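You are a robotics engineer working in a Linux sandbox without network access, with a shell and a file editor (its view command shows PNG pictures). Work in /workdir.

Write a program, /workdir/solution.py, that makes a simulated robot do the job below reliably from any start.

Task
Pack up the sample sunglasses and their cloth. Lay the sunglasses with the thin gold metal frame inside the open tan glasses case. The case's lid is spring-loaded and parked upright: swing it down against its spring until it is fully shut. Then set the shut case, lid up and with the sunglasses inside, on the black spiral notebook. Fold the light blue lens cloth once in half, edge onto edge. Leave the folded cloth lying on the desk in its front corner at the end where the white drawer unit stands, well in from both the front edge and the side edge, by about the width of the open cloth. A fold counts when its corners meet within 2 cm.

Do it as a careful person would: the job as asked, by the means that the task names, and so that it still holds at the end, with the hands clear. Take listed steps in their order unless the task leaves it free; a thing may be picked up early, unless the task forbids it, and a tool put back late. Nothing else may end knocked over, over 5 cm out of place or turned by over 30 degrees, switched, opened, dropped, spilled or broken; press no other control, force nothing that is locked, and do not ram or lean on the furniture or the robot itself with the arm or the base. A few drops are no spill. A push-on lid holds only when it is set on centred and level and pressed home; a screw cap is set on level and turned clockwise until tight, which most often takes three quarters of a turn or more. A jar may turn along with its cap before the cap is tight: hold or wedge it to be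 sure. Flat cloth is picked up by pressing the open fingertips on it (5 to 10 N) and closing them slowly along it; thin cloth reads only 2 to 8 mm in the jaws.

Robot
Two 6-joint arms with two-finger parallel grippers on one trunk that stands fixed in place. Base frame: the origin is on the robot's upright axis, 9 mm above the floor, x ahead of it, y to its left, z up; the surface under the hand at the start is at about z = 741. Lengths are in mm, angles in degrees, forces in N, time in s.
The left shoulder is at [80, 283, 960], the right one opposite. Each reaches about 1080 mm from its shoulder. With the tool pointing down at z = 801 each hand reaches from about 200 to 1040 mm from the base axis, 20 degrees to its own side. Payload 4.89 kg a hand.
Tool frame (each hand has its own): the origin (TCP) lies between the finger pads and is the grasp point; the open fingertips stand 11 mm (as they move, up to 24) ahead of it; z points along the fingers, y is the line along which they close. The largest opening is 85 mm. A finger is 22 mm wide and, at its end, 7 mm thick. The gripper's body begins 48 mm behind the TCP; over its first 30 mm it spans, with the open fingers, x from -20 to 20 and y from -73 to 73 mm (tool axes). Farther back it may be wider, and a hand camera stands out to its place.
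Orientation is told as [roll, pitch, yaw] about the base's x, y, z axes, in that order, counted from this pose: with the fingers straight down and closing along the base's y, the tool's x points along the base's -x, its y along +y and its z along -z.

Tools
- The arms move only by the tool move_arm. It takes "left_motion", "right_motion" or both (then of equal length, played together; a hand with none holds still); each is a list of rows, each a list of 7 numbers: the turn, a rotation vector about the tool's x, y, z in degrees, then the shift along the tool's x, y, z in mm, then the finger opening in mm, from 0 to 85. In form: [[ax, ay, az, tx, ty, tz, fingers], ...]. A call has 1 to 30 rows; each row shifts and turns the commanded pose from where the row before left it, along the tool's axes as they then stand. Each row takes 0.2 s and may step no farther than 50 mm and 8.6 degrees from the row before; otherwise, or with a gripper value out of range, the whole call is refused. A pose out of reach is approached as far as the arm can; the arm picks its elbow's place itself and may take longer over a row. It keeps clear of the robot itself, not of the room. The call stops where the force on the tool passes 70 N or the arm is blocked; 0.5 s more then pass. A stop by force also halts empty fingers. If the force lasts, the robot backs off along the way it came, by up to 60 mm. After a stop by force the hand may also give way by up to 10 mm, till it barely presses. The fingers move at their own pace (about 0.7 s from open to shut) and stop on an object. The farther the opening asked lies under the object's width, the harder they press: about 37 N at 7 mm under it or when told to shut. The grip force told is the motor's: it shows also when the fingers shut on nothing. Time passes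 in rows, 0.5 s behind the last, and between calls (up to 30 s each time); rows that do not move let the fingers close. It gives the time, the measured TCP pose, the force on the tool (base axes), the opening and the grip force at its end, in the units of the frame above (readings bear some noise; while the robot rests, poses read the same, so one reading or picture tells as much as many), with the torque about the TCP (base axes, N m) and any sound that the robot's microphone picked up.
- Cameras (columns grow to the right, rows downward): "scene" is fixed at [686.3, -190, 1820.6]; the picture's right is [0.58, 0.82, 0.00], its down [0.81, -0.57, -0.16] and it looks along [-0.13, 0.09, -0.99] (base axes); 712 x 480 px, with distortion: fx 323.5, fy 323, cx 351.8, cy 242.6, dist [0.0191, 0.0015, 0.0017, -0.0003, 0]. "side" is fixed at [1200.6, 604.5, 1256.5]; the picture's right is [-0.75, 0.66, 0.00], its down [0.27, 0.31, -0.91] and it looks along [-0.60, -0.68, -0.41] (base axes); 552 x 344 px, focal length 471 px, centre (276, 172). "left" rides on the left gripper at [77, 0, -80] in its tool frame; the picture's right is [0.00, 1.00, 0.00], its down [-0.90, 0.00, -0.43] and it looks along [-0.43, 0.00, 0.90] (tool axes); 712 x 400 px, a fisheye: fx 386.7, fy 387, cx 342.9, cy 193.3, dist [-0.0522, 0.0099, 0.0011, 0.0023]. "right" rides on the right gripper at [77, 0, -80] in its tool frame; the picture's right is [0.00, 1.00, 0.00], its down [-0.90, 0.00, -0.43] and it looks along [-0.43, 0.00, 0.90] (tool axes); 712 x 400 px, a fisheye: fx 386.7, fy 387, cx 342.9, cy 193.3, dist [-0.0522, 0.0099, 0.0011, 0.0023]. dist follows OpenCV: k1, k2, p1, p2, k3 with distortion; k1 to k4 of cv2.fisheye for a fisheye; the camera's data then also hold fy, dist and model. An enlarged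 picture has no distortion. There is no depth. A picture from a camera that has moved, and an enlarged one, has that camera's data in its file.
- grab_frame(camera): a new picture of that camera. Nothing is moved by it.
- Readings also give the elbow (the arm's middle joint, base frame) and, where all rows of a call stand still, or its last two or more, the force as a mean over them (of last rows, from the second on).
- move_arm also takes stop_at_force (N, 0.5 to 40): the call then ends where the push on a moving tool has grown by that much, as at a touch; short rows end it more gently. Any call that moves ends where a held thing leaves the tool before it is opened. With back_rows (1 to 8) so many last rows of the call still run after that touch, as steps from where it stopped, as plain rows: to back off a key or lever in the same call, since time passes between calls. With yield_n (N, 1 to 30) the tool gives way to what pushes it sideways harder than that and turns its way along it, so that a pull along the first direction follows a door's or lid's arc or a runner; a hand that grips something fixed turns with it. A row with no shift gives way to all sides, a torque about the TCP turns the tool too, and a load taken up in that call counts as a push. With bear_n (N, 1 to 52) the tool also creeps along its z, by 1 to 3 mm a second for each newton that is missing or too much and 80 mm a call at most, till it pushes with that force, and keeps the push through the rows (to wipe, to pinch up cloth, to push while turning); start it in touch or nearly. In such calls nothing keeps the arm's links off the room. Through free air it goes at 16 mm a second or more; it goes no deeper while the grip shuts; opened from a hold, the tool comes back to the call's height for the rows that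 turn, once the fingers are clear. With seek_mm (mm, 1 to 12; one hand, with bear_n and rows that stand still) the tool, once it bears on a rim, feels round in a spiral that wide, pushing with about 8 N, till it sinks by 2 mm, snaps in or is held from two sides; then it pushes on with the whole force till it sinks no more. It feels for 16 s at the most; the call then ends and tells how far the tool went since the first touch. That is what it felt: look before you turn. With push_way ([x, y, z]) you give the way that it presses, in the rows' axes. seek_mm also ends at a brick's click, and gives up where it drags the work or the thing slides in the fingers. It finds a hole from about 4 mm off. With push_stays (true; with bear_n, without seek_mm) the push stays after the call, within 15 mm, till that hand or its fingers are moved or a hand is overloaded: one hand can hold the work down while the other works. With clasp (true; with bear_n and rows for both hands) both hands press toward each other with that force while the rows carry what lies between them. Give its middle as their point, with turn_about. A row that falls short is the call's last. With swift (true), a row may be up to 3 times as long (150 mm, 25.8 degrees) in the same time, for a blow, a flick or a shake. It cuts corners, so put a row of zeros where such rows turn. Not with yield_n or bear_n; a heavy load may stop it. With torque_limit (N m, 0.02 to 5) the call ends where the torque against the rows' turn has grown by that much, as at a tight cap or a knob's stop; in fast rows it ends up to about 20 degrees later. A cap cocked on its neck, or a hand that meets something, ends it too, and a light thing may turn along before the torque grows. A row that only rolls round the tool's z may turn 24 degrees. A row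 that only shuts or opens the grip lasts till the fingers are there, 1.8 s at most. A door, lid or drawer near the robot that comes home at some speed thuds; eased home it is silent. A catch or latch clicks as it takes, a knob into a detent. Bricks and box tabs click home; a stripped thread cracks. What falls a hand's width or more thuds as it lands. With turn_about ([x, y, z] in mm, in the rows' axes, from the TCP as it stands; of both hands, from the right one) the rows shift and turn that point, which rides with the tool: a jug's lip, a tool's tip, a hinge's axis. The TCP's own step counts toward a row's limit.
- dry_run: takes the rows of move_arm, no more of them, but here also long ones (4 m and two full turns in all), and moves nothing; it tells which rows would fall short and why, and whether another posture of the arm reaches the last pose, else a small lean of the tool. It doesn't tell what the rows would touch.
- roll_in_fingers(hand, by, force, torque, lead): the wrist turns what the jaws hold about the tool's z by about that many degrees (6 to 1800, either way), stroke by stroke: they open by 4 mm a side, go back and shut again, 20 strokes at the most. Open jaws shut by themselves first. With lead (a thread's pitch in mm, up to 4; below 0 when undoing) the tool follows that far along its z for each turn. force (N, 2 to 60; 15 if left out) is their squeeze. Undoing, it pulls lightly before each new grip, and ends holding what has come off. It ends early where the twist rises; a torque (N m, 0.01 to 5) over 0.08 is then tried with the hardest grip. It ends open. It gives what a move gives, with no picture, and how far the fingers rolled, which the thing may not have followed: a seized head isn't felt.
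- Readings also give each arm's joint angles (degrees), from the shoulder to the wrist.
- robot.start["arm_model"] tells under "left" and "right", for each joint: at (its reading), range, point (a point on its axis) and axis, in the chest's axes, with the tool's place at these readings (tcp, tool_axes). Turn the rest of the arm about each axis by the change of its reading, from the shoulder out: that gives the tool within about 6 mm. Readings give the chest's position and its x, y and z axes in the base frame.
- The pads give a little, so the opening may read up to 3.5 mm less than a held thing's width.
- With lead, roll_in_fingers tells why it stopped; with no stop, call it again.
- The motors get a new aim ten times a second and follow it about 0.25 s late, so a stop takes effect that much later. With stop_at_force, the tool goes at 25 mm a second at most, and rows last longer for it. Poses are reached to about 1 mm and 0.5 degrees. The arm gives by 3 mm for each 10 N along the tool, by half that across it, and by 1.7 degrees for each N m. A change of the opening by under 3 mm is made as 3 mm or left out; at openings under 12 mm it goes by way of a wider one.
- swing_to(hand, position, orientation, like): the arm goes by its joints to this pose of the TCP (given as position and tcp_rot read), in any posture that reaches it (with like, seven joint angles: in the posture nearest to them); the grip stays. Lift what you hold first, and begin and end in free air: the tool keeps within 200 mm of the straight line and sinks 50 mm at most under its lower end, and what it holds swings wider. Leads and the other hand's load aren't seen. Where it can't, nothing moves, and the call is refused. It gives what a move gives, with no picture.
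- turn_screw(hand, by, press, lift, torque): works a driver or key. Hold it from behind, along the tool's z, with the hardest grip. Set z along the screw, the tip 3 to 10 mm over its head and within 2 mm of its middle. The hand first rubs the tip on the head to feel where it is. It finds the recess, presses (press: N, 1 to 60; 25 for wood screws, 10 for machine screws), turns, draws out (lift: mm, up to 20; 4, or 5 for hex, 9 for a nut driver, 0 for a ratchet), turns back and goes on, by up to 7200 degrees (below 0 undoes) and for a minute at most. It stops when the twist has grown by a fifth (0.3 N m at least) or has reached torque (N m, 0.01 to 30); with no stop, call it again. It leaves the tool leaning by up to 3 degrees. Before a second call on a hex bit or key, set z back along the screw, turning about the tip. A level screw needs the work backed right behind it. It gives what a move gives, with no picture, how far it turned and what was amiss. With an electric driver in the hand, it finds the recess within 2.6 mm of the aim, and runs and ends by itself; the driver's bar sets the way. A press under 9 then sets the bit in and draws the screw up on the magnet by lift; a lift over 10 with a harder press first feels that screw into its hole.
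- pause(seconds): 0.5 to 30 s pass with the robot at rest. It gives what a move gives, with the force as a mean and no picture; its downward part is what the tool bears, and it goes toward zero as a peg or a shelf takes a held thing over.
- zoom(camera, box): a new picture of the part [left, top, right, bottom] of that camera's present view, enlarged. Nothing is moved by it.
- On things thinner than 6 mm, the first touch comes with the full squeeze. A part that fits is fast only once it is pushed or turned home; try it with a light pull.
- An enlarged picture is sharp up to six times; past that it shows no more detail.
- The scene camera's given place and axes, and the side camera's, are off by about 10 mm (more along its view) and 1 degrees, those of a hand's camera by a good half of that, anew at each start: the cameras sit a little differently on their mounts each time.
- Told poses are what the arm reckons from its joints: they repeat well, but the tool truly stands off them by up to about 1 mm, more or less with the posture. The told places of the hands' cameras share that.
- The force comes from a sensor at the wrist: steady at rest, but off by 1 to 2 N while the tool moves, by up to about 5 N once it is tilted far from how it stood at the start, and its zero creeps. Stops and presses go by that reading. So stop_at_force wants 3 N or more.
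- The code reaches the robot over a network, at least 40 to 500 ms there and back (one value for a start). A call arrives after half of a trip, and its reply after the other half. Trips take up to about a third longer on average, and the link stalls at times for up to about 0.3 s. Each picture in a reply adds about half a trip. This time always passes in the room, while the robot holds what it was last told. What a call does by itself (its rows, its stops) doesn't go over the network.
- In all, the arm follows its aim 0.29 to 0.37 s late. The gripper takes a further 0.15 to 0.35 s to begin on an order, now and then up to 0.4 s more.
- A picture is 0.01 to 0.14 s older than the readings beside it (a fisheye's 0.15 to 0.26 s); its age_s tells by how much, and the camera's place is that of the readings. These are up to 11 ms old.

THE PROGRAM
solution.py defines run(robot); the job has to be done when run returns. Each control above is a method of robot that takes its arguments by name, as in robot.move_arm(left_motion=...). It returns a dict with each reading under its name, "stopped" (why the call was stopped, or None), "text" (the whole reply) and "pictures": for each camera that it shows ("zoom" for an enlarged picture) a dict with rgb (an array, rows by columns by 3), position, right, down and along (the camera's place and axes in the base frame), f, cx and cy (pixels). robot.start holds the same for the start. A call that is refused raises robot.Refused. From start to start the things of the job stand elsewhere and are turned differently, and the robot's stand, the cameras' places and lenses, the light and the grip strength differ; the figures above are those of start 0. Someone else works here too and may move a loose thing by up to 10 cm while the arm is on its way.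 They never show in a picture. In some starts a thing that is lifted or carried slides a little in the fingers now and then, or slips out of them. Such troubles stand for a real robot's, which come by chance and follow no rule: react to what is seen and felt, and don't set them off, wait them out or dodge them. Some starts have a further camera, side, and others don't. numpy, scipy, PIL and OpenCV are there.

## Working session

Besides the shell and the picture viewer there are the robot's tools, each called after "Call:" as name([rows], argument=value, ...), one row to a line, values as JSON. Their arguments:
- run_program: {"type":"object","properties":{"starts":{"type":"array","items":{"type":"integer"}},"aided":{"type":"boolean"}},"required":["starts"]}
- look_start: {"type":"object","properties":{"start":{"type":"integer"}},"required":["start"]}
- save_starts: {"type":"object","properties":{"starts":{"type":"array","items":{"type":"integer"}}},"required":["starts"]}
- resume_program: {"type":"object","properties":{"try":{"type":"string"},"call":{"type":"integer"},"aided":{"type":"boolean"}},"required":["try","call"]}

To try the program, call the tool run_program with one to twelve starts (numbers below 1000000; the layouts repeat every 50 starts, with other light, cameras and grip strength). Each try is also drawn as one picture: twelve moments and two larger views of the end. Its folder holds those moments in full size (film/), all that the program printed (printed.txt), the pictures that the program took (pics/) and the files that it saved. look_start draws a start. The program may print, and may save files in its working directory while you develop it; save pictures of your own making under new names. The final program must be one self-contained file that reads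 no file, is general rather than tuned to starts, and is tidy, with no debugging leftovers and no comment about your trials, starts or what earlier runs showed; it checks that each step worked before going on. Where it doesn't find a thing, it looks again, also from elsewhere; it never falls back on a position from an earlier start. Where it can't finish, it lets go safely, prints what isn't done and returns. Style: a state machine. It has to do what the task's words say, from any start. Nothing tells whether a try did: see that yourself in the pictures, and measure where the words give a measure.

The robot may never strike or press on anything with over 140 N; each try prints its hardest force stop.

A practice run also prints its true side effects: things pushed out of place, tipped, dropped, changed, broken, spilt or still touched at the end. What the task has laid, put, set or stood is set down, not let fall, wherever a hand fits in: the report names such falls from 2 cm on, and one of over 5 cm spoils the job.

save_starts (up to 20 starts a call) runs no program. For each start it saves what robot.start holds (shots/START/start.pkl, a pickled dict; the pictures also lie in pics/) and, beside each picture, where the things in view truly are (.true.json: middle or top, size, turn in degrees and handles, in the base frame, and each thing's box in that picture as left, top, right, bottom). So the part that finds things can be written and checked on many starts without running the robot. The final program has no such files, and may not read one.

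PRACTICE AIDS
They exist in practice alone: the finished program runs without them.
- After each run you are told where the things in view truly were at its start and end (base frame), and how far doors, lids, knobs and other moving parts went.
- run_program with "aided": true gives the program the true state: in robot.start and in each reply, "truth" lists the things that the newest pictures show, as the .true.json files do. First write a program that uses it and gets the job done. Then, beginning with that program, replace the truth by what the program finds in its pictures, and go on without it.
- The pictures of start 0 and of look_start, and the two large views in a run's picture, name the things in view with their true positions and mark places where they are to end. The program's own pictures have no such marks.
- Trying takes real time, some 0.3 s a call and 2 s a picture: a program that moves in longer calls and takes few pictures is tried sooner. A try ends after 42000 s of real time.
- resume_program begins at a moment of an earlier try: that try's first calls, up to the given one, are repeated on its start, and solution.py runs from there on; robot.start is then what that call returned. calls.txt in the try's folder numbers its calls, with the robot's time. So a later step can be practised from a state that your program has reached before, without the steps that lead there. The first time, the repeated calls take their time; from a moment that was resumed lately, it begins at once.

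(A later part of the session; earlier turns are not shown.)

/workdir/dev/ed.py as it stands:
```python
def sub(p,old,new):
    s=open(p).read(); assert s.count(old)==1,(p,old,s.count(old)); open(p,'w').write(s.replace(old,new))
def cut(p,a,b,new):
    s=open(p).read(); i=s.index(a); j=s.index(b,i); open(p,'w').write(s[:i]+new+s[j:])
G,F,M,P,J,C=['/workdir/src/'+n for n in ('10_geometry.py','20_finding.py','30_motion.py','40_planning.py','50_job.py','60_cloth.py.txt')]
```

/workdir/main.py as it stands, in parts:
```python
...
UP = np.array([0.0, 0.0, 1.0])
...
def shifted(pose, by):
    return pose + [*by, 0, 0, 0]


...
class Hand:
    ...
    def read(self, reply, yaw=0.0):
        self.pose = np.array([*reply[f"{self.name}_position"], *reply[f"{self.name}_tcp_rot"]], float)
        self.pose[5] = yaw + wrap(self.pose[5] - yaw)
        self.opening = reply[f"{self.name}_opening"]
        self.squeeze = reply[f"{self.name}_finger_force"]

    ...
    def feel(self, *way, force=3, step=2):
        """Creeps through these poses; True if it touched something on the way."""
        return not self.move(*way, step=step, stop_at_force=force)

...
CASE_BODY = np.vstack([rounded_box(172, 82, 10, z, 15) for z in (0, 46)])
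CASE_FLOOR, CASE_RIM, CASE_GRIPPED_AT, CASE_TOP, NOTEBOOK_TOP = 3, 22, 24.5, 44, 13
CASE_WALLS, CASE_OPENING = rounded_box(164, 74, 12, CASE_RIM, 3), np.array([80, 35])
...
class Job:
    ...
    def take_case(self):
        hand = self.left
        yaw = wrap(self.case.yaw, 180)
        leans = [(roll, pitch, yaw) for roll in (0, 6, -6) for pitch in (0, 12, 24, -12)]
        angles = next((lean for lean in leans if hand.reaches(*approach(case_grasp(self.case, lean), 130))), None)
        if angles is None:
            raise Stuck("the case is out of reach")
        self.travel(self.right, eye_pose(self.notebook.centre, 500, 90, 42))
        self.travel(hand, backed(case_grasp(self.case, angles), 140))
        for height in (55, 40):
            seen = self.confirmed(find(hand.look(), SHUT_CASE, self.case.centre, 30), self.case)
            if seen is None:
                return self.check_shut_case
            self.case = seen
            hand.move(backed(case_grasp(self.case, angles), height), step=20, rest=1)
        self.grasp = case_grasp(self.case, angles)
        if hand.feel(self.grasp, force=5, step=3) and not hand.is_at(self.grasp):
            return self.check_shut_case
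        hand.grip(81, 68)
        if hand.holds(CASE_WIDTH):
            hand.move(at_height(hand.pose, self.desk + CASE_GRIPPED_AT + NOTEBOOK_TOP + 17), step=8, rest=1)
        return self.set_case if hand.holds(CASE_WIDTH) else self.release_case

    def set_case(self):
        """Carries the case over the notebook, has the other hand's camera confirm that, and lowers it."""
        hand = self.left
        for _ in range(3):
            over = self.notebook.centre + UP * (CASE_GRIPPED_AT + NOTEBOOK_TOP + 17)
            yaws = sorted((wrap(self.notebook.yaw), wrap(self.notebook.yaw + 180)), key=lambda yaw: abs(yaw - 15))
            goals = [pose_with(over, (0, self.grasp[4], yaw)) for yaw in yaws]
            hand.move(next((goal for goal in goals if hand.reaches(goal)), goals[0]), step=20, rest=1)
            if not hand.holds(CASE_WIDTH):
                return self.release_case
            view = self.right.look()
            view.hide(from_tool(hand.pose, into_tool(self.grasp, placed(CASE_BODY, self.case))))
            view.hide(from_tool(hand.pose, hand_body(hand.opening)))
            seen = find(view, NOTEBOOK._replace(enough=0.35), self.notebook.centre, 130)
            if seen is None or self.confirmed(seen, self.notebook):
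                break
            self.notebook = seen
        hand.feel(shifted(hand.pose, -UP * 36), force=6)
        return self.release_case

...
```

```bash
cd /workdir && python3 - <<'E'
exec(open('dev/ed.py').read())
sub(P,"CASE_FLOOR, CASE_RIM, CASE_GRIPPED_AT, CASE_TOP, NOTEBOOK_TOP = 3, 22, 24.5, 44, 13","CASE_FLOOR, CASE_RIM, CASE_GRIPPED_AT, CASE_TOP, CASE_LIFT, NOTEBOOK_TOP = 3, 22, 24.5, 44, 39, 13")
sub(J,"self.desk + CASE_GRIPPED_AT + NOTEBOOK_TOP + 17","self.desk + CASE_GRIPPED_AT + CASE_LIFT")
sub(J,"(CASE_GRIPPED_AT + NOTEBOOK_TOP + 17)","(CASE_GRIPPED_AT + CASE_LIFT)")
sub(J,"hand.feel(shifted(hand.pose, -UP * 36), force=6)","hand.feel(shifted(hand.pose, -UP * (CASE_LIFT + 6)), force=6)")
E
cat dev/build.sh; cat dev/hooks.py; bash dev/build.sh dev/hooks.py; cat src/60_cloth.py.txt
```

```text
cd /workdir
python3 - <<'PY'
import glob
fs=sorted(glob.glob('src/*'))
s=''
for f in fs:
    t=open(f).read()
    s+= t if (not s or f.endswith('.txt')) else ('\n' if s.rstrip().endswith('"""') and len(s)<3000 else '\n\n')+t
open('main.py','w').write(s)
PY
cat main.py "$@" > solution.py; python3 -m py_compile solution.py


# ---- dev hooks ----
import pickle, json, functools, time, builtins
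np.set_printoptions(precision=1, suppress=True, linewidth=250)
_T = {}; _meta = []; _prev = {}; _state = ['start']; _clock=[0]
def _log(*a):
    with open('log.txt', 'a') as f: f.write(' '.join(map(str, a)) + '\n')
class _Spy:
    def __init__(s, r): s.r = r; s.start = r.start; s.Refused = r.Refused; s.note(r.start)
    def note(s, rep):
        _clock[0] = rep.get('clock', _clock[0])
        for t in rep.get('truth') or []: _T[t['name']] = t
        snd = [v for k, v in rep.items() if 'sound' in k or 'hear' in k]
        if snd: _log('      SOUND', snd, 'click' in rep['text'])
        for n, t in _T.items():
            if n in ('gold sunglasses', 'tan glasses case', 'notebook', 'lens cloth', 'eraser', 'caliper', 'tan case lid'):
                c = np.array(t['centre'])
                if n in _prev and np.abs(c - _prev[n]).max() > 2: _log('      MOVED', n, _prev[n], c, t.get('yaw'), t.get('tilt'), t.get('now', ''))
                if n not in _prev or np.abs(c - _prev[n]).max() > 2: _prev[n] = c
        return rep
    def __getattr__(s, k):
        def call(**kw):
            rep = getattr(s.r, k)(**kw)
            if k == 'move_arm':
                h = 'left' if 'left_motion' in kw else 'right'
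                _log(f"  {rep['clock']:.1f}", h[0], rep[h+'_position'], rep[h+'_tcp_rot'], 'F', rep[h+'_contact_force'], 'open', rep[h+'_opening'], rep[h+'_finger_force'], {a: b for a, b in kw.items() if 'motion' not in a} or '', (rep['stopped'] or '')[:70])
            if k == 'dry_run' and 'short' in rep['text']: _log('   dry', rep['text'][:150])
            return s.note(rep)
        return call
_look = Hand.look
def _look2(s):
    v = _look(s)
    _meta.append(dict(tag=_state[0], hand=s.name, pos=s.pose[:3], rot=s.pose[3:], opening=s.opening, mount=s.mount, desk=_job[0].desk, truth=json.loads(json.dumps(_T, default=lambda a: a.tolist())), cam={k: x for k, x in v.picture.items() if k != 'rgb'}))
    pickle.dump(_meta, open('meta.pkl', 'wb')); _log('   pic', len(_meta)-1)
    return v
Hand.look = _look2
_N = {'gold sunglasses': ('gold sunglasses', 0), 'open case': ('tan glasses case', 0), 'shut case': ('tan glasses case', 0), 'notebook': ('notebook', 90)}
def _err(name, s):
    if s is None: return 'None'
    t = _T.get(_N.get(name, [0])[0]); e = ''
    if t:
        tr = Spot(np.array(t['centre']), t['yaw'] + _N[name][1], 0); e = 'err %s' % np.append(local_to(tr, s.centre)[:2], wrap(s.yaw - tr.yaw, 180))
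    return '%s %.1f score %.2f %s' % (s.centre, s.yaw, s.score, e)
_find = find; _depth = [0]
def find(view, shape, near, reach):
    _depth[0] += 1; s = _find(view, shape, near, reach); _depth[0] -= 1; _log('   find', shape.name, _err(shape.name, s)); return s
_fit = fit_outline
def fit_outline(view, p, n, spot, c):
    s = _fit(view, p, n, spot, c)
    if not _depth[0]: _log('   fit', len(p), 'moved', local_to(spot, s.centre)[:2], '%.1f' % wrap(s.yaw - spot.yaw), 'score %.2f' % s.score)
    return s
_cal = calibrate
def calibrate(*a):
    r = _cal(*a); _log('   cal', r, 'true z', _T.get('notebook', {}).get('foot_top_z')); return r
_fc = find_cloth
def _cloth_truth():
    t = _T.get('lens cloth')
    if not t: return ''
    c = np.array(t['own_corners']); return 'TRUE gaps %s %s top %.0f' % (c[0]-c[3], c[1]-c[2], t['top_z']-c[:,2].min())
def find_cloth(*a):
    c = _fc(*a); _log('   cloth', c and (c.centre, round(c.yaw,1), c.size, round(len(c.points)/c.size.prod(),2)), _cloth_truth()); return c
_fd = find_desk_corner
def find_desk_corner(*a):
    c = _fd(*a); t = _T.get('desk right corner'); _log('   corner', c, t and c and (local_to(c, np.array(t.get('centre', t.get('top')))), t['yaw']+90)); return c
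_job = [None]
def _run(self):
    _job[0] = self
    state, visits = _first(self), Counter()
    while state:
        visits[state] += 1; _state[0] = state.__name__; _log('STATE', state.__name__, 'desk %.1f' % self.desk, self.lid, self.hold if state.__name__ == 'lay_glasses' else '')
        if visits[state] > self.VISITS: raise Stuck(f"no progress at '{state.__name__}'")
        try: state = state()
        except Stuck as e: _log('STUCK', e); raise
        state = _redirect(self, state)
    _log('END', _clock[0], dict(Counter({k.__name__: v for k, v in visits.items()})))
def _redirect(job, state): return state
Job.run = _run
_main = run
def run(robot): _main(_Spy(robot))
_lay = Job.lay_glasses
def _inhand(job, name, h):
    t = _T.get(name)
    if t: _log('      INHAND', name, into_tool(h.pose, np.array(t['centre'])), '%.0f' % wrap(t['yaw'] - h.pose[5], 180), t.get('tilt'))
_holds = Hand.holds
def _holds2(s, w):
    r = _holds(s, w)
    _inhand(_job[0], 'gold sunglasses' if w is GLASSES_WIDTH else 'tan glasses case', s)
    return r
Hand.holds = _holds2

def _first(job): return job.survey
_fg = find_gold_frame
def find_gold_frame(*a):
    f = _fg(*a); t = _T.get('gold sunglasses')
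    _log('   frame', f and (_err('gold sunglasses', Spot(f.centre, f.yaw, 0)), f.size, _job[0].case and np.abs(local_to(_job[0].case, f.points)[:, :2]).max(0)), t and (t.get('tilt'), t['foot_top_z'])); return f
_fgap = fold_gap
def fold_gap(*a):
    g = _fgap(*a); _log('   TRUE? est gap %.0f' % g); return g

    # States: the cloth

    def find_corner(self):
        """Finds the desk's corner, and from it the place for the folded cloth."""
        for place in LOOKOUTS["right"]:
            view = self.view_of(self.right, self.on_desk(place) - [30, 60, 0], 500)
            corner = find_desk_corner(view, self.desk)
            if corner:
                self.cloth_place = placed(np.array([CLOTH_INSET, CLOTH_INSET, 0]), corner)
                self.cloth = find_cloth(view, self.cloth_place, 250)
                return self.check_cloth
        raise Stuck("no picture shows the desk's corner")

    def check_cloth(self):
        """Looks at the cloth from above: is it in its place, and does its one edge lie on the other?"""
        self.cloth, view = self.locate(self.right, "lens cloth", self.cloth, find_cloth)
        if apart(self.cloth.centre, self.cloth_place) > 55:
            return self.slide_cloth
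        if self.cloth.size[0] > CLOTH_SIZE - 20:
            return self.pinch_cloth
        if self.cloth.size[0] < CLOTH_SIZE / 2 - 8 or len(self.cloth.points) < 0.78 * self.cloth.size.prod():
            raise Stuck("the cloth is rumpled")
        self.fold_gap = fold_gap(view, self.cloth)
        if abs(self.fold_gap) < 17:
            return self.check_corners
        if self.fold_pulls == 2:
            raise Stuck(f"the cloth's corners stay {abs(self.fold_gap):.0f} mm apart")
        return self.even_out_fold

    def press_on_cloth(self, x, y):
        """Sets the open fingertips on the cloth, either side of a point of it."""
        touch = pose_with(placed(np.array([x, y, 0]), self.cloth), (0, 0, self.cloth.yaw), UP * tip_ahead(85))
        self.travel(self.right, shifted(touch, UP * 50))
        self.right.feel(shifted(touch, -UP * 10))

    def slide_cloth(self):
        hand = self.right
        self.press_on_cloth(0, 0)
        if lowest_tip(hand.pose, 85) < self.desk + 8:
            hand.move(hand.pose, hand.pose, shifted(hand.pose, self.cloth_place - self.cloth.centre), step=5, bear_n=5)
        return self.check_cloth

    def pinch_cloth(self):
        """Pinches up the middle of the open cloth's near edge."""
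        hand, cloth = self.right, self.cloth
        inset = PINCH_DEPTH + min(2 * self.missed_pinches, 6) - PINCH_OPENING / 2
        self.travel(hand, over_cloth(cloth, inset - cloth.size[0] / 2, 45), PINCH_OPENING)
        if not self.edge_curled:
            spot = Spot(cloth.centre, cloth.yaw, 1)
            seen = self.confirmed(track(hand.look(), CLOTH_OUTLINE, outward(CLOTH_OUTLINE), spot), spot)
            if seen is None:
                return self.check_cloth
            self.cloth = cloth = cloth._replace(centre=seen.centre, yaw=seen.yaw, size=(CLOTH_SIZE, CLOTH_SIZE))
        x = cloth.size[0] / 2 - CLOTH_SIZE + inset
        hand.move(over_cloth(cloth, x, 12), step=12)
        hand.feel(over_cloth(cloth, x, -10))
        hand.grip(PINCH_OPENING, PINCH_OPENING, 21, 17, 13, 0, 0, bear_n=7)
        hand.move(over_cloth(cloth, x, 6), step=6)
        if hand.opening < CLOTH_THICKNESS:
            self.missed_pinches += 1
            return self.release_cloth
        return self.fold_cloth

    def fold_cloth(self):
        """Draws the pinched cloth out flat and lays the pinched edge on the far one."""
        hand, cloth = self.right, self.cloth
        start = min(local_to(cloth, self.cloth_place)[0] - 0.67 * CLOTH_SIZE, local_to(cloth, hand.pose[:3])[0])
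        if hand.move(over_cloth(cloth, start, 6), step=6):
            hand.move(*folding_arc(cloth, start, FOLD_SPAN - 10 * self.edge_curled))
        self.edge_curled = True
        return self.release_cloth

    def even_out_fold(self):
        """Takes the upper layer's edge, just clear of the lower layer, and moves it by what the fold is off."""
        hand, cloth = self.right, self.cloth
        x = cloth.size[0] / 2 - max(self.fold_gap, 0) - PINCH_DEPTH
        self.travel(hand, over_cloth(cloth, x, 25), PINCH_OPENING)
        hand.feel(over_cloth(cloth, x, -10))
        hand.move(shifted(hand.pose, UP))
        hand.grip(17, 0)
        hand.move(over_cloth(cloth, x, 8), step=6)
        if hand.opening > CLOTH_THICKNESS:
            hand.move(*folding_arc(cloth, x, self.fold_gap + 5)[7:], step=8)
        self.fold_pulls += 1
        self.release_cloth()
        return self.press_crease

    def press_crease(self):
        self.cloth, _ = self.locate(self.right, "lens cloth", self.cloth, find_cloth)
        self.press_on_cloth(12 - self.cloth.size[0] / 2, 0)
        return self.check_cloth

    def release_cloth(self):
        self.right.grip(14)
        self.right.move(backed(self.right.pose, 40), step=8)
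        return self.check_cloth

    def check_corners(self):
        """Looks across the folded cloth at a slant, and presses down a corner that stands up."""
        view = self.view_of(self.right, self.cloth.centre, 300, self.cloth.yaw, 50)
        seen = find_cloth(view, self.cloth.centre, 60)
        if seen is None:
            return self.check_cloth
        x, y, _ = local_to(self.cloth, seen.points).T
        edge = self.cloth.size[0] / 2
        for side in (-1, 1):
            if ((x > edge + 10) & (side * y > 55)).any():
                self.press_on_cloth(edge, 20 * side)
                return self.check_cloth
        self.done.add("cloth")
        self.park(self.right)
        return self.check_shut_case

    def let_go(self):
        """Sets down whatever a hand still holds and takes both hands clear."""
        for hand in (self.left, self.right):
            if hand.holds((CLOTH_THICKNESS, CASE_WIDTH[1])):
                hand.feel(at_height(hand.pose, self.desk), force=4, step=4)
                hand.grip(min(85, hand.opening + 12))
            hand.move(at_height(hand.pose, max(hand.pose[2], self.desk + 200)), step=15)


def run(robot):
    job = Job(robot)
    try:
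        job.run()
    except (Stuck, robot.Refused) as reason:
        undone = "; ".join(words for step, words in STEPS.items() if step not in job.done)
        print(f"Stopped because {reason}. Not done: {undone or 'the last check'}.")
        job.let_go()
```

```bash
cd /workdir && cat src/10_geometry.py src/20_finding.py
```

```text
import itertools
from collections import Counter, namedtuple

import cv2
import numpy as np
from scipy.ndimage import maximum_filter1d
from scipy.optimize import least_squares
from scipy.spatial.transform import Rotation

UP = np.array([0.0, 0.0, 1.0])
TOOL_DOWN = np.diag([-1.0, 1.0, -1.0])
CAMERA_AT = np.array([77.0, 0.0, -80.0])
CAMERA_AIM = np.array([-0.292, 0.0, 0.956])


def wrap(angle, period=360.0):
    return (angle + period / 2) % period - period / 2


def apart(first, second):
    return np.linalg.norm(first[:2] - second[:2])


def heading(yaw):
    return np.array([np.cos(np.radians(yaw)), np.sin(np.radians(yaw)), 0.0])


def turn(vector):
    return Rotation.from_rotvec(vector, degrees=True).as_matrix()


# A pose is [x, y, z, roll, pitch, yaw] of a TCP; its yaw is not wrapped, so it tells how the wrist is wound.

def tool_axes(angles):
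    return Rotation.from_euler("xyz", angles, degrees=True).as_matrix() @ TOOL_DOWN


def pose_with(point, angles, in_tool=(0, 0, 0)):
    """The pose that brings a point of the tool to a point of the room."""
    return np.array([*(point - tool_axes(angles) @ in_tool), *angles], float)


def shifted(pose, by):
    return pose + [*by, 0, 0, 0]


def backed(pose, distance):
    return shifted(pose, -distance * tool_axes(pose[3:])[:, 2])


def at_height(pose, z):
    return shifted(pose, UP * (z - pose[2]))


def from_tool(pose, points):
    return points @ tool_axes(pose[3:]).T + pose[:3]


def into_tool(pose, points):
    return (points - pose[:3]) @ tool_axes(pose[3:])


def between(start, end, step, swing):
    """Poses along a straight move, no more than step mm and swing degrees apart."""
    change = end - start
    count = max(1, np.ceil(np.linalg.norm(change[:3]) / step), np.ceil(np.linalg.norm(change[3:]) / swing))
    return list(np.linspace(start, end, int(count) + 1)[1:])


def eye_pose(point, distance, yaw=0.0, slant=0.0):
    """The pose from which a hand's camera has a point in the free middle of its picture."""
    return pose_with(point, (0, 17 - slant, yaw), CAMERA_AT + distance * CAMERA_AIM)


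def tip_ahead(opening):
    """How far the fingertips stand ahead of the TCP at this opening."""
    return float(np.interp(opening, [0, 20, 40, 55, 70, 85], [23.1, 23.4, 21.6, 19.0, 15.4, 10.2]))


def finger_hull(opening, side, margin=0.0):
    """Corner points of one finger with its links, in the tool frame."""
    tip, inner = tip_ahead(opening) + margin, opening / 2 - margin
    sections = [(tip, 11, inner, opening / 2 + 7), (tip - 38, 11, inner, opening / 2 + 14)]
    links = [(tip - 40, 14, inner, opening / 2 + 24), (-55, 20, inner - 8, opening / 2 + 35), (-90, 20, 0, 73)]
    return [np.array([[sx * (x + margin), side * y, z] for z, x, y0, y1 in part for sx in (-1, 1)
                      for y in (y0, y1 + margin)]) for part in (sections, links)]


class View:
    """A picture from a hand camera, with the camera's place corrected for how it sits on its mount."""

    def __init__(self, picture, pose, opening, mount):
        self.picture, self.pose = picture, pose
        self.rgb = np.asarray(picture["rgb"], np.float32)
        self.soft = cv2.GaussianBlur(self.rgb, (0, 0), 1.0)
        self.focal = np.array([picture["f"], picture.get("fy", picture["f"])])
        self.centre = np.array([picture["cx"], picture["cy"]])
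        self.angles = np.linspace(0, 1.5, 300)
        k = picture["dist"]
        self.radii = self.angles * np.polyval([k[3], k[2], k[1], k[0], 1], self.angles ** 2)
        self.remount(mount)
        self.clear = np.ones(self.rgb.shape[:2], np.float32)
        for side in (-1, 1):
            for part in finger_hull(opening, side, 3 if mount.any() else 9):
                self.hide(from_tool(pose, part))

    def hide(self, body):
        """Leaves out the part of the picture that a body covers."""
        self.clear = cv2.fillConvexPoly(self.clear.copy(), cv2.convexHull(self.project(body).astype(np.int32)), 0)

    def remount(self, mount):
        told = np.column_stack([self.picture[name] for name in ("right", "down", "along")])
        tool = tool_axes(self.pose[3:])
        self.position = self.picture["position"] + tool @ mount[:3]
        self.axes = turn(tool @ mount[3:]) @ told

    def project(self, points):
        local = (points - self.position) @ self.axes
        across = np.hypot(local[..., 0], local[..., 1]) + 1e-9
        radius = np.interp(np.arctan2(across, local[..., 2]), self.angles, self.radii)
        return self.centre + self.focal * local[..., :2] * (radius / across)[..., None]

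    def onto(self, pixels, z):
        """Where the rays through these pixels meet the level z."""
        flat = (pixels - self.centre) / self.focal
        radius = np.linalg.norm(flat, axis=-1, keepdims=True) + 1e-9
        angle = np.interp(radius, self.radii, self.angles)
        rays = np.concatenate([flat / radius * np.sin(angle), np.cos(angle)], -1) @ self.axes.T
        return self.position + rays * (z - self.position[2]) / np.minimum(rays[..., 2:], -1e-3)

    def sample(self, image, points):
        """The image's values at a 2-D array of points, and which of these are in sight."""
        pixels = self.project(points).astype(np.float32)
        values = cv2.remap(image, pixels, None, cv2.INTER_LINEAR, borderMode=cv2.BORDER_REPLICATE)
        return values, cv2.remap(self.clear, pixels, None, cv2.INTER_LINEAR) > 0.99


def level_grid(centre, z, half, cell):
    """Points of a level square; along a row x grows, down a column y."""
    steps = np.arange(-round(half / cell), round(half / cell) + 1) * cell
    x, y = np.meshgrid(centre[0] + steps, centre[1] + steps)
    return np.dstack([x, y, np.full(x.shape, z, float)])


def grain_matches(first, second, centre, z, reach):
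    """Pixels of two views that show the same spots of the desk top."""
    grid, half = level_grid(centre, z, 330, 1.0), 20
    plans, usable = [], []
    for view in (first, second):
        plan, seen = view.sample(np.log(view.rgb[..., :2].sum(-1) + 30), grid)
        grain = cv2.GaussianBlur(plan, (0, 0), 1.3) - cv2.GaussianBlur(plan, (0, 0), 6)
        plans.append(np.tanh(grain / 0.06))
        usable.append(cv2.erode(seen.astype(np.uint8), np.ones((2 * half + 13,) * 2), borderValue=0))
    both = usable[0] & usable[1]
    edge = half + reach
    both[:edge], both[-edge - 1:], both[:, :edge], both[:, -edge - 1:] = 0, 0, 0, 0
    corners = cv2.goodFeaturesToTrack(plans[0], 400, 0.005, 14, mask=both, blockSize=15)
    here, there = [], []
    for column, row in [] if corners is None else corners[:, 0].astype(int):
        patch = plans[0][row - half:row + half + 1, column - half:column + half + 1]
        area = plans[1][row - edge:row + edge + 1, column - edge:column + edge + 1]
        likeness = cv2.matchTemplate(area, patch, cv2.TM_CCOEFF_NORMED)
        _, best, _, (u, v) = cv2.minMaxLoc(likeness)
        if best > 0.6 and 0 < u < 2 * reach and 0 < v < 2 * reach:
            shift = [at - reach + (c - a) / (2 * (2 * best - a - c) + 1e-9)
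                     for at, (a, _, c) in ((u, likeness[v, u - 1:u + 2]), (v, likeness[v - 1:v + 2, u]))]
            here.append(grid[row, column])
            there.append(grid[row, column] + [*shift, 0])
    return first.project(np.reshape(here, (-1, 3))), second.project(np.reshape(there, (-1, 3)))


def calibrate(views, centre, z, z_doubt):
    """The camera's mount error and the desk's height that make these views of the desk agree.

    Also tells on how many spots they agree."""
    guess = np.array([0, 0, 0, 0, 0, 0, z], float)
    doubt = np.array([4, 4, 5, 0.5, 0.5, 0.5, z_doubt])
    state, agreeing = guess.copy(), 0

    def gaps(trial):
        for view in views:
            view.remount(trial[:6])
        return np.concatenate([(a.onto(p, trial[6]) - b.onto(q, trial[6]))[:, :2] for a, b, p, q in pairs])

    for reach, scales in ((36, (6, 2, 0.8)), (8, (1.0, 0.4))):
        pairs = [(a, b, *grain_matches(a, b, centre, state[6], reach)) for a, b in itertools.combinations(views, 2)]
        for scale in scales:
            state = least_squares(lambda trial: np.append(gaps(trial), 0.5 * scale * (trial - guess) / doubt),
                                  state, loss="cauchy", f_scale=scale, x_scale=doubt).x
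        agreeing = int((np.linalg.norm(gaps(state), axis=1) < 1.0).sum())
    return state[:6], state[6], agreeing
Spot = namedtuple("Spot", "centre yaw score")
Patch = namedtuple("Patch", "centre yaw size points")
Shape = namedtuple("Shape", "name tone outlines level band period contrast covered enough judge")


def ramp(value, none, full):
    return np.clip((value - none) / (full - none), 0, 1)


def placed(points, spot):
    return points @ turn(UP * spot.yaw).T + spot.centre


def local_to(spot, points):
    return (points - spot.centre) @ turn(UP * spot.yaw)


def resampled(corners, spacing):
    """Evenly spaced points along a closed outline."""
    ring = np.vstack([corners, corners[:1]]).astype(float)
    run = np.append(0, np.cumsum(np.linalg.norm(np.diff(ring, axis=0), axis=1)))
    stops = np.linspace(0, run[-1], int(run[-1] / spacing), endpoint=False)
    return np.column_stack([np.interp(stops, run, column) for column in ring.T])


def rounded_box(length, width, radius, z, spacing=6):
    signs = ((1, 1), (-1, 1), (-1, -1), (1, -1))
    return resampled([np.array([sx * (length / 2 - radius), sy * (width / 2 - radius), z])
                      + radius * heading(90 * quarter + angle)
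                      for quarter, (sx, sy) in enumerate(signs) for angle in range(0, 91, 15)], spacing)


def outward(outline):
    """Outward normals of a level, anticlockwise outline."""
    normals = np.cross(np.roll(outline, -1, 0) - np.roll(outline, 1, 0), UP)
    return normals / np.linalg.norm(normals, axis=1, keepdims=True)


def lens_outlines():
    flat = np.array([(9.5, 5), (11, -3), (15, -11), (22, -16), (38, -14.5), (54, -9), (60, -2), (63, 10),
                     (62, 15), (50, 16.5), (30, 15.5), (15, 12)])
    lens = resampled(np.column_stack([flat, 23 - 6 * (flat[:, 0] / 63) ** 2]), 4)
    return [lens, lens[::-1] * [-1, 1, 1]]


def wood_colour(view):
    red, green, blue = cv2.split(view.soft)
    wood = (red > 1.15 * green) & (red > 1.8 * blue) & (red > 70)
    return np.median(view.soft[wood], axis=0) if wood.sum() > 2000 else np.array([165, 100, 50], np.float32)


def shades(view):
    """Brightness and warmth of each pixel, both 1 for the desk's wood."""
    rgb, wood = view.soft, wood_colour(view)
    return rgb.max(-1) / wood[0], (rgb[..., 0] - rgb[..., 2]) / (wood[0] - wood[2])


def gleam(view):
    """How much yellower than the wood the thin things in a view are."""
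    (red, green, blue), wood = cv2.split(view.soft), wood_colour(view)
    hue = (wood[1] - wood[2]) / (wood[0] - wood[2]) + 0.05
    yellow = np.maximum(green - blue - hue * (red - blue), 0) / wood[0]
    return yellow - cv2.morphologyEx(cv2.GaussianBlur(yellow, (0, 0), 2), cv2.MORPH_OPEN, np.ones((19, 19)))


# A tone marks each pixel: 1 if it looks like the thing, -1 if like the thing's surroundings.

def lens_tone(view):
    bright, warm = shades(view)
    light = np.abs(warm) + 0.6 * bright
    wires = cv2.morphologyEx(light, cv2.MORPH_TOPHAT, np.ones((9, 9)))
    return cv2.erode(1 - 2 * ramp(light + wires, 0.45, 0.9), np.ones((3, 3)))


def lining_tone(view):
    bright, warm = shades(view)
    return ramp(bright + warm, 0.55, 0.35) - ramp(warm, 0.15, 0.4)


def notebook_tone(view):
    bright, warm = shades(view)
    grey = ramp(np.abs(warm), 0.4, 0.22) * ramp(bright, 1.0, 0.7) * ramp(bright, 0.18, 0.3)
    return grey - np.maximum(ramp(warm, 0.3, 0.55), ramp(bright, 0.9, 1.2))


def leather_tone(view):
    bright, warm = shades(view)
    colour = np.log(view.rgb + 40)
    grain = np.linalg.norm(cv2.GaussianBlur(colour, (0, 0), 1.8) - cv2.GaussianBlur(colour, (0, 0), 4), axis=-1)
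    smooth = ramp(cv2.GaussianBlur(grain, (0, 0), 1.5), 0.03, 0.008)
    return smooth * (1 + ramp(warm, 0.15, 0.3) * ramp(bright, 0.4, 0.55) * ramp(warm / (bright + 0.01), 1.05, 0.88)) - 1


def wood_tone(view):
    bright, warm = shades(view)
    return 2 * ramp(warm / (bright + 0.05), 0.6, 1.0) - 1


def search(view, tone, shape, near, reach, count):
    """The places and turns, within reach of a point, at which a shape best covers its tone."""
    cell = 3.0
    radius = max(np.linalg.norm(outline[:, :2], axis=1).max() for outline in shape.outlines) + shape.band[1]
    half = int(radius / cell) + 1
    grid = level_grid(near, near[2] + shape.level, reach + half * cell, cell)
    plan, seen = view.sample(tone, grid)

    def filled(yaw, grown):
        mask = np.zeros((2 * half + 1,) * 2, np.float32)
        for outline in shape.outlines:
            points = (outline + (grown - cell / 2) * outward(outline)) @ turn(UP * yaw).T
            cv2.fillPoly(mask, [np.round((points[:, :2] / cell + half) * 16).astype(np.int32)], 1, shift=4)
        return mask

    yaws, responses = np.arange(0, min(shape.period, 180), 6), []
    for yaw in yaws:
        inside = filled(yaw, shape.band[0])
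        around = filled(yaw, shape.band[1]) - inside
        responses.append(cv2.matchTemplate(plan * seen, inside / inside.sum() - around / around.sum(), cv2.TM_CCORR))
    best, turns = np.max(responses, 0), yaws[np.argmax(responses, 0)]
    peaks = np.argwhere((best == cv2.dilate(best, np.ones((7, 7)))) & (best > 0.15))
    peaks = sorted(map(tuple, peaks), key=lambda peak: -best[peak])[:count]
    return [Spot(grid[row + half, column + half] - UP * shape.level, turns[row, column], 0) for row, column in peaks]


def edge_offsets(view, points, normals):
    """For each outline point: how far out the nearest strong edge lies, its contrast, and if it is in sight."""
    pixel = np.clip(np.linalg.norm(points.mean(0) - view.position) / view.focal[0], 0.7, 2.0)
    steps = np.arange(-12, 13) * pixel / 2
    colours, seen = view.sample(view.soft, points[:, None] + steps[:, None] * normals[:, None])
    change = np.linalg.norm(colours[:, 6:] - colours[:, :-6], axis=-1)
    peak = change.argmax(1)
    crisp = (peak > 0) & (peak < change.shape[1] - 1)
    return steps[3:-3][peak], change.max(1) * crisp, seen.all(1)


def fit_outline(view, points, normals, spot, contrast):
    """Moves an outline onto the edges near it; the score is the share of it that has an edge."""
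    moves = np.array(list(itertools.product(range(-3, 4), repeat=2)), float) @ np.eye(2, 3)
    lever = np.degrees(1 / np.linalg.norm(points[:, :2], axis=1).max())
    for step in (2.5, 1.0):
        trials = []
        for yaw in spot.yaw + np.arange(-3, 4) * step * lever:
            sides = [view.sample(view.soft, placed(points + way * (step + 0.5) * normals, spot._replace(yaw=yaw))
                                 + step * moves[:, None]) for way in (-0.8, 0.8)]
            change = np.linalg.norm(sides[0][0] - sides[1][0], axis=-1) * sides[0][1] * sides[1][1]
            merit = np.tanh(change / (2.5 * contrast)).mean(1)
            trials.append(Spot(spot.centre + step * moves[merit.argmax()], yaw, merit.max()))
        spot = max(trials, key=lambda trial: trial.score)
    for _ in range(4):
        spin = turn(UP * spot.yaw)
        offsets, strength, seen = edge_offsets(view, placed(points, spot), normals @ spin.T)
        weight = seen * ramp(strength, contrast / 2, 1.5 * contrast) / (1 + (offsets / 2) ** 2)
        effect = np.column_stack([normals[:, :2], np.radians(np.cross(points, normals)[:, 2])])
        dx, dy, dyaw = np.linalg.solve(effect.T * weight @ effect + np.eye(3), effect.T * weight @ offsets)
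        support = (seen & (strength > contrast) & (np.abs(offsets) < 3)).sum() / max(seen.sum(), 0.75 * len(seen))
        spot = Spot(spot.centre + spin @ [dx, dy, 0], wrap(spot.yaw + dyaw), support)
    return spot


def cover(view, tone, outline):
    """How well the inside of an outline shows the tone."""
    middle = outline.mean(0)
    values, seen = view.sample(tone, middle + np.array([0.25, 0.5, 0.65, 0.8])[:, None, None] * (outline - middle))
    return float(np.mean((values[seen] + 1) / 2)) if seen.any() else 0.0


def find(view, shape, near, reach):
    """Where a thing of this shape stands, within reach of a point on its support; None if it isn't seen."""
    tone = shape.tone(view).astype(np.float32)
    found = []
    for rough in search(view, tone, shape, near, reach, 6):
        for flip in range(0, shape.period, 180):
            spot = fit_outline(view, *edges_of(shape), rough._replace(yaw=rough.yaw + flip), shape.contrast)
            covered = min(cover(view, tone, placed(outline, spot)) for outline in shape.outlines)
            spot = spot._replace(score=spot.score * ramp(covered, *shape.covered))
            found.append(shape.judge(view, tone, spot) if shape.judge else spot)
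    return max((spot for spot in found if spot.score >= shape.enough), key=lambda spot: spot.score, default=None)


def track(view, points, normals, spot):
    """A known thing seen in part from close by; None if it no longer stands where it stood."""
    seen = view.sample(view.clear, placed(points, spot)[None])[1][0]
    if seen.sum() < 20:
        return spot
    spot = fit_outline(view, points[seen], normals[seen], spot, 30)
    return spot if spot.score > 0.65 else None


def edges_of(shape):
    return np.vstack(shape.outlines), np.vstack([outward(outline) for outline in shape.outlines])


def judge_gold_frame(view, tone, spot):
    """Keeps a pair of dark patches only if a light, yellow bridge joins them and a light rim runs round them."""
    points, normals = edges_of(GLASSES)
    rim, _ = view.sample(tone, placed(points + np.arange(4)[:, None, None] * normals, spot))
    bridge = placed(np.array([[(x, y, 23) for x in range(-6, 7, 2)] for y in range(8, 14)]), spot)
    light, _ = view.sample(tone, bridge)
    red, green, blue = view.sample(view.soft, bridge)[0].mean((0, 1))
    gold = ramp(light.min(0).mean(), 0.3, -0.3) * ramp(green / (red + 1), 0.45, 0.55) * ramp(green - blue, 0, 10)
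    return spot._replace(score=spot.score * gold * ramp(np.mean(rim.min(0) < 0.6), 0.5, 0.8))


def lid_axes(angle):
    return turn([-angle, 0, 0])


def lid_edges(angle):
    """The outline of the lid's lining and its normals, in the case's frame."""
    points, normals = edges_of(OPEN_CASE)
    return (points - HINGE) @ lid_axes(angle).T + HINGE, normals @ lid_axes(angle).T


def lid_angle(view, tone, case):
    """How far the lid of this case stands open, and how well the picture bears that out."""
    fits = [(0.0, 0)]
    for angle in range(30, 116, 2):
        sight = local_to(case, view.position) - HINGE
        if sight @ lid_axes(angle)[:, 2] < -0.12 * np.linalg.norm(sight):
            points, normals = lid_edges(angle)
            (inner, outer), seen = view.sample(tone, placed(points + np.array([[[-5]], [[4]]]) * normals, case))
            fits.append((np.mean(ramp(inner, -1, 1) * ramp(inner - outer, 0, 1.5) * seen.all(0)), angle))
    return max(fits)[::-1]


def judge_raised_lid(view, tone, spot):
    """Turns a dark opening so that the hinge is at its +y side, and marks it down if no lid stands there."""
    sides = [spot, spot._replace(yaw=wrap(spot.yaw + 180))]
    proofs = [lid_angle(view, tone, side)[1] for side in sides]
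    return sides[np.argmax(proofs)]._replace(score=spot.score * (0.6 + 0.4 * ramp(max(proofs), 0.3, 0.7)))


def judge_dark_border(view, tone, spot):
    """Marks a notebook's outline down where the desk shows inside it."""
    points, normals = edges_of(NOTEBOOK)
    border, seen = view.sample(tone, placed(points - 9 * normals, spot)[None])
    return spot._replace(score=spot.score * ramp(np.sum(seen & (border > -0.5)) / max(seen.sum(), 1), 0.5, 0.9))


HINGE = np.array([0.0, 39.5, 22.0])
GLASSES = Shape("gold sunglasses", lens_tone, lens_outlines(), 21, (-2, 4), 360, 20, (0.15, 0.45), 0.5, judge_gold_frame)
OPEN_CASE = Shape("open case", lining_tone, [rounded_box(162, 72, 11, 22)], 22, (0, 6), 180, 30, (0.3, 0.75), 0.35, judge_raised_lid)
SHUT_CASE = Shape("shut case", leather_tone, [rounded_box(167, 77, 14, 38)], 38, (-5, 5), 180, 7, (0.3, 0.8), 0.65, None)
NOTEBOOK = Shape("notebook", notebook_tone, [rounded_box(210, 152, 3, 12)], 12, (0, 12), 180, 20, (0.2, 0.8), 0.45, judge_dark_border)
CLOTH_SIZE = 150
CLOTH_OUTLINE = rounded_box(CLOTH_SIZE, CLOTH_SIZE, 1, 1)


def find_desk_corner(view, z):
    """The desk's front corner at the drawer unit's end; its x runs along the side edge, its y along the front edge."""
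    tone = wood_tone(view).astype(np.float32)
    fits = []
    for yaw in np.arange(-20, 20.1, 0.5):
        grid = placed(level_grid((0, 0), 0, 450, 3), Spot(view.onto(view.centre, z), yaw, 0))
        plan, seen = view.sample(tone, grid)
        seen[:8] = seen[:, :8] = False
        edges = []
        for wood, known in ((plan, seen), (plan.T, seen.T)):
            rise = sum((np.roll(wood, -gap, 1) - np.roll(wood, gap, 1)) / 4
                       * np.roll(known, -gap, 1) * np.roll(known, gap, 1) for gap in (1, 4))
            stretch = cv2.blur(rise, (1, 35), anchor=(0, 0), borderType=cv2.BORDER_CONSTANT).clip(0)
            edges.append(np.sqrt(stretch * np.roll(stretch, -35, 0)))
        enclosed = np.flip(np.flip((plan > 0.4) & seen).cumsum(0).cumsum(1))
        merit = np.sqrt(edges[0] * edges[1].T) * ramp(enclosed / (enclosed.max() + 1), 0.7, 0.9)
        fits.append(Spot(grid.reshape(-1, 3)[merit.argmax()], yaw, merit.max()))
    corner = max(fits, key=lambda fit: fit.score)
    return corner if corner.score > 0.45 else None


def patch_of(points, z):
    """The rectangle round some level points. Its x points away from the robot, along the short side if there is one."""
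    (x, y), sides, yaw = cv2.minAreaRect(points[:, :2].astype(np.float32))
    period = 180 if min(sides) < 0.8 * max(sides) else 90
    patch = Patch(np.array([x, y, z]), wrap(yaw + 90 * np.argmin(sides), period), None, points)
    return patch._replace(size=np.ptp(local_to(patch, points), axis=0)[:2] + 1)


def find_gold_frame(view, near, reach):
    """The gold sunglasses, however they lie, as the rectangle round their frame with its x along them."""
    grid = level_grid(near, near[2] + 22, reach + 75, 1.0)
    gold, seen = view.sample(gleam(view), grid)
    for least, thick, join in ((0.03, 2, 7), (0.02, 2, 9), (0.045, 2, 7), (0.013, 2, 9), (0.02, 2, 17), (0.013, 1, 17)):
        wires = cv2.morphologyEx((gold * seen > least).astype(np.uint8), cv2.MORPH_OPEN, np.ones((thick, thick)))
        labels = cv2.connectedComponents(cv2.dilate(wires, np.ones((join, join))))[1] * wires
        amounts = np.bincount(labels.ravel(), (gold * wires).ravel())
        for label in sorted(np.flatnonzero(amounts > 6), key=lambda label: -amounts[label]):
            frame = patch_of(grid[labels == label], near[2])
            if 14 < frame.size[0] < 70 and 128 < frame.size[1] < 158:
                return frame._replace(yaw=frame.yaw + 90, size=frame.size[::-1])
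    return None


def find_cloth(view, near, reach):
    """The bluest light patch of fitting size on the wood, as the rectangle round it."""
    grid = level_grid(near, near[2] + 1, reach + CLOTH_SIZE / 2, 1.0)
    layers = [np.log((view.soft[..., 2] + 5) / (view.soft[..., 0] + 5)), shades(view)[0], wood_tone(view)]
    plan, seen = view.sample(np.dstack(layers).astype(np.float32), grid)
    blueness, bright, wood = cv2.split(plan)
    blueness[~seen | (bright < 0.35)] = -9
    seeds = cv2.erode(np.where(bright > 0.55, blueness, -9), np.ones((25, 25)))
    while seeds.max() > 0:
        seed = np.unravel_index(seeds.argmax(), seeds.shape)
        alike = cv2.morphologyEx((blueness > seeds[seed] - 0.2).astype(np.uint8), cv2.MORPH_CLOSE, np.ones((5, 5)))
        _, labels = cv2.connectedComponents(cv2.morphologyEx(alike, cv2.MORPH_OPEN, np.ones((5, 5))))
        patch = labels == labels[seed]
        seeds[patch] = -9
        around = np.abs(cv2.distanceTransform((~patch).astype(np.uint8), cv2.DIST_L2, 3) - 14) < 7
        if 0.2 < patch.sum() / CLOTH_SIZE ** 2 < 1.15 and np.mean(wood[around] > -0.3) > 0.35:
            return patch_of(grid[patch], near[2])
    return None


def fold_gap(view, cloth):
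    """How far the corners of a folded cloth's upper layer lie short of the lower ones; below 0 if beyond them."""
    surplus = 2 * cloth.size[0] - CLOTH_SIZE + 3
    if len(cloth.points) < 0.9 * cloth.size.prod():
        return -surplus
    depths, seams = np.arange(7, cloth.size[0] - 25), []
    for side in (-1, 1):
        strip = np.array([[(cloth.size[0] / 2 - depth, side * y, 1) for depth in depths] for y in range(56, 64)])
        shade = np.log(view.sample(view.soft, placed(strip, cloth))[0].mean((0, 2)))
        seams.append(depths[2 + np.argmax(np.abs(shade[3:] - shade[:-3]) > 0.05)])
    return max(surplus, np.mean(seams) if min(seams) > 12 else 0)
```

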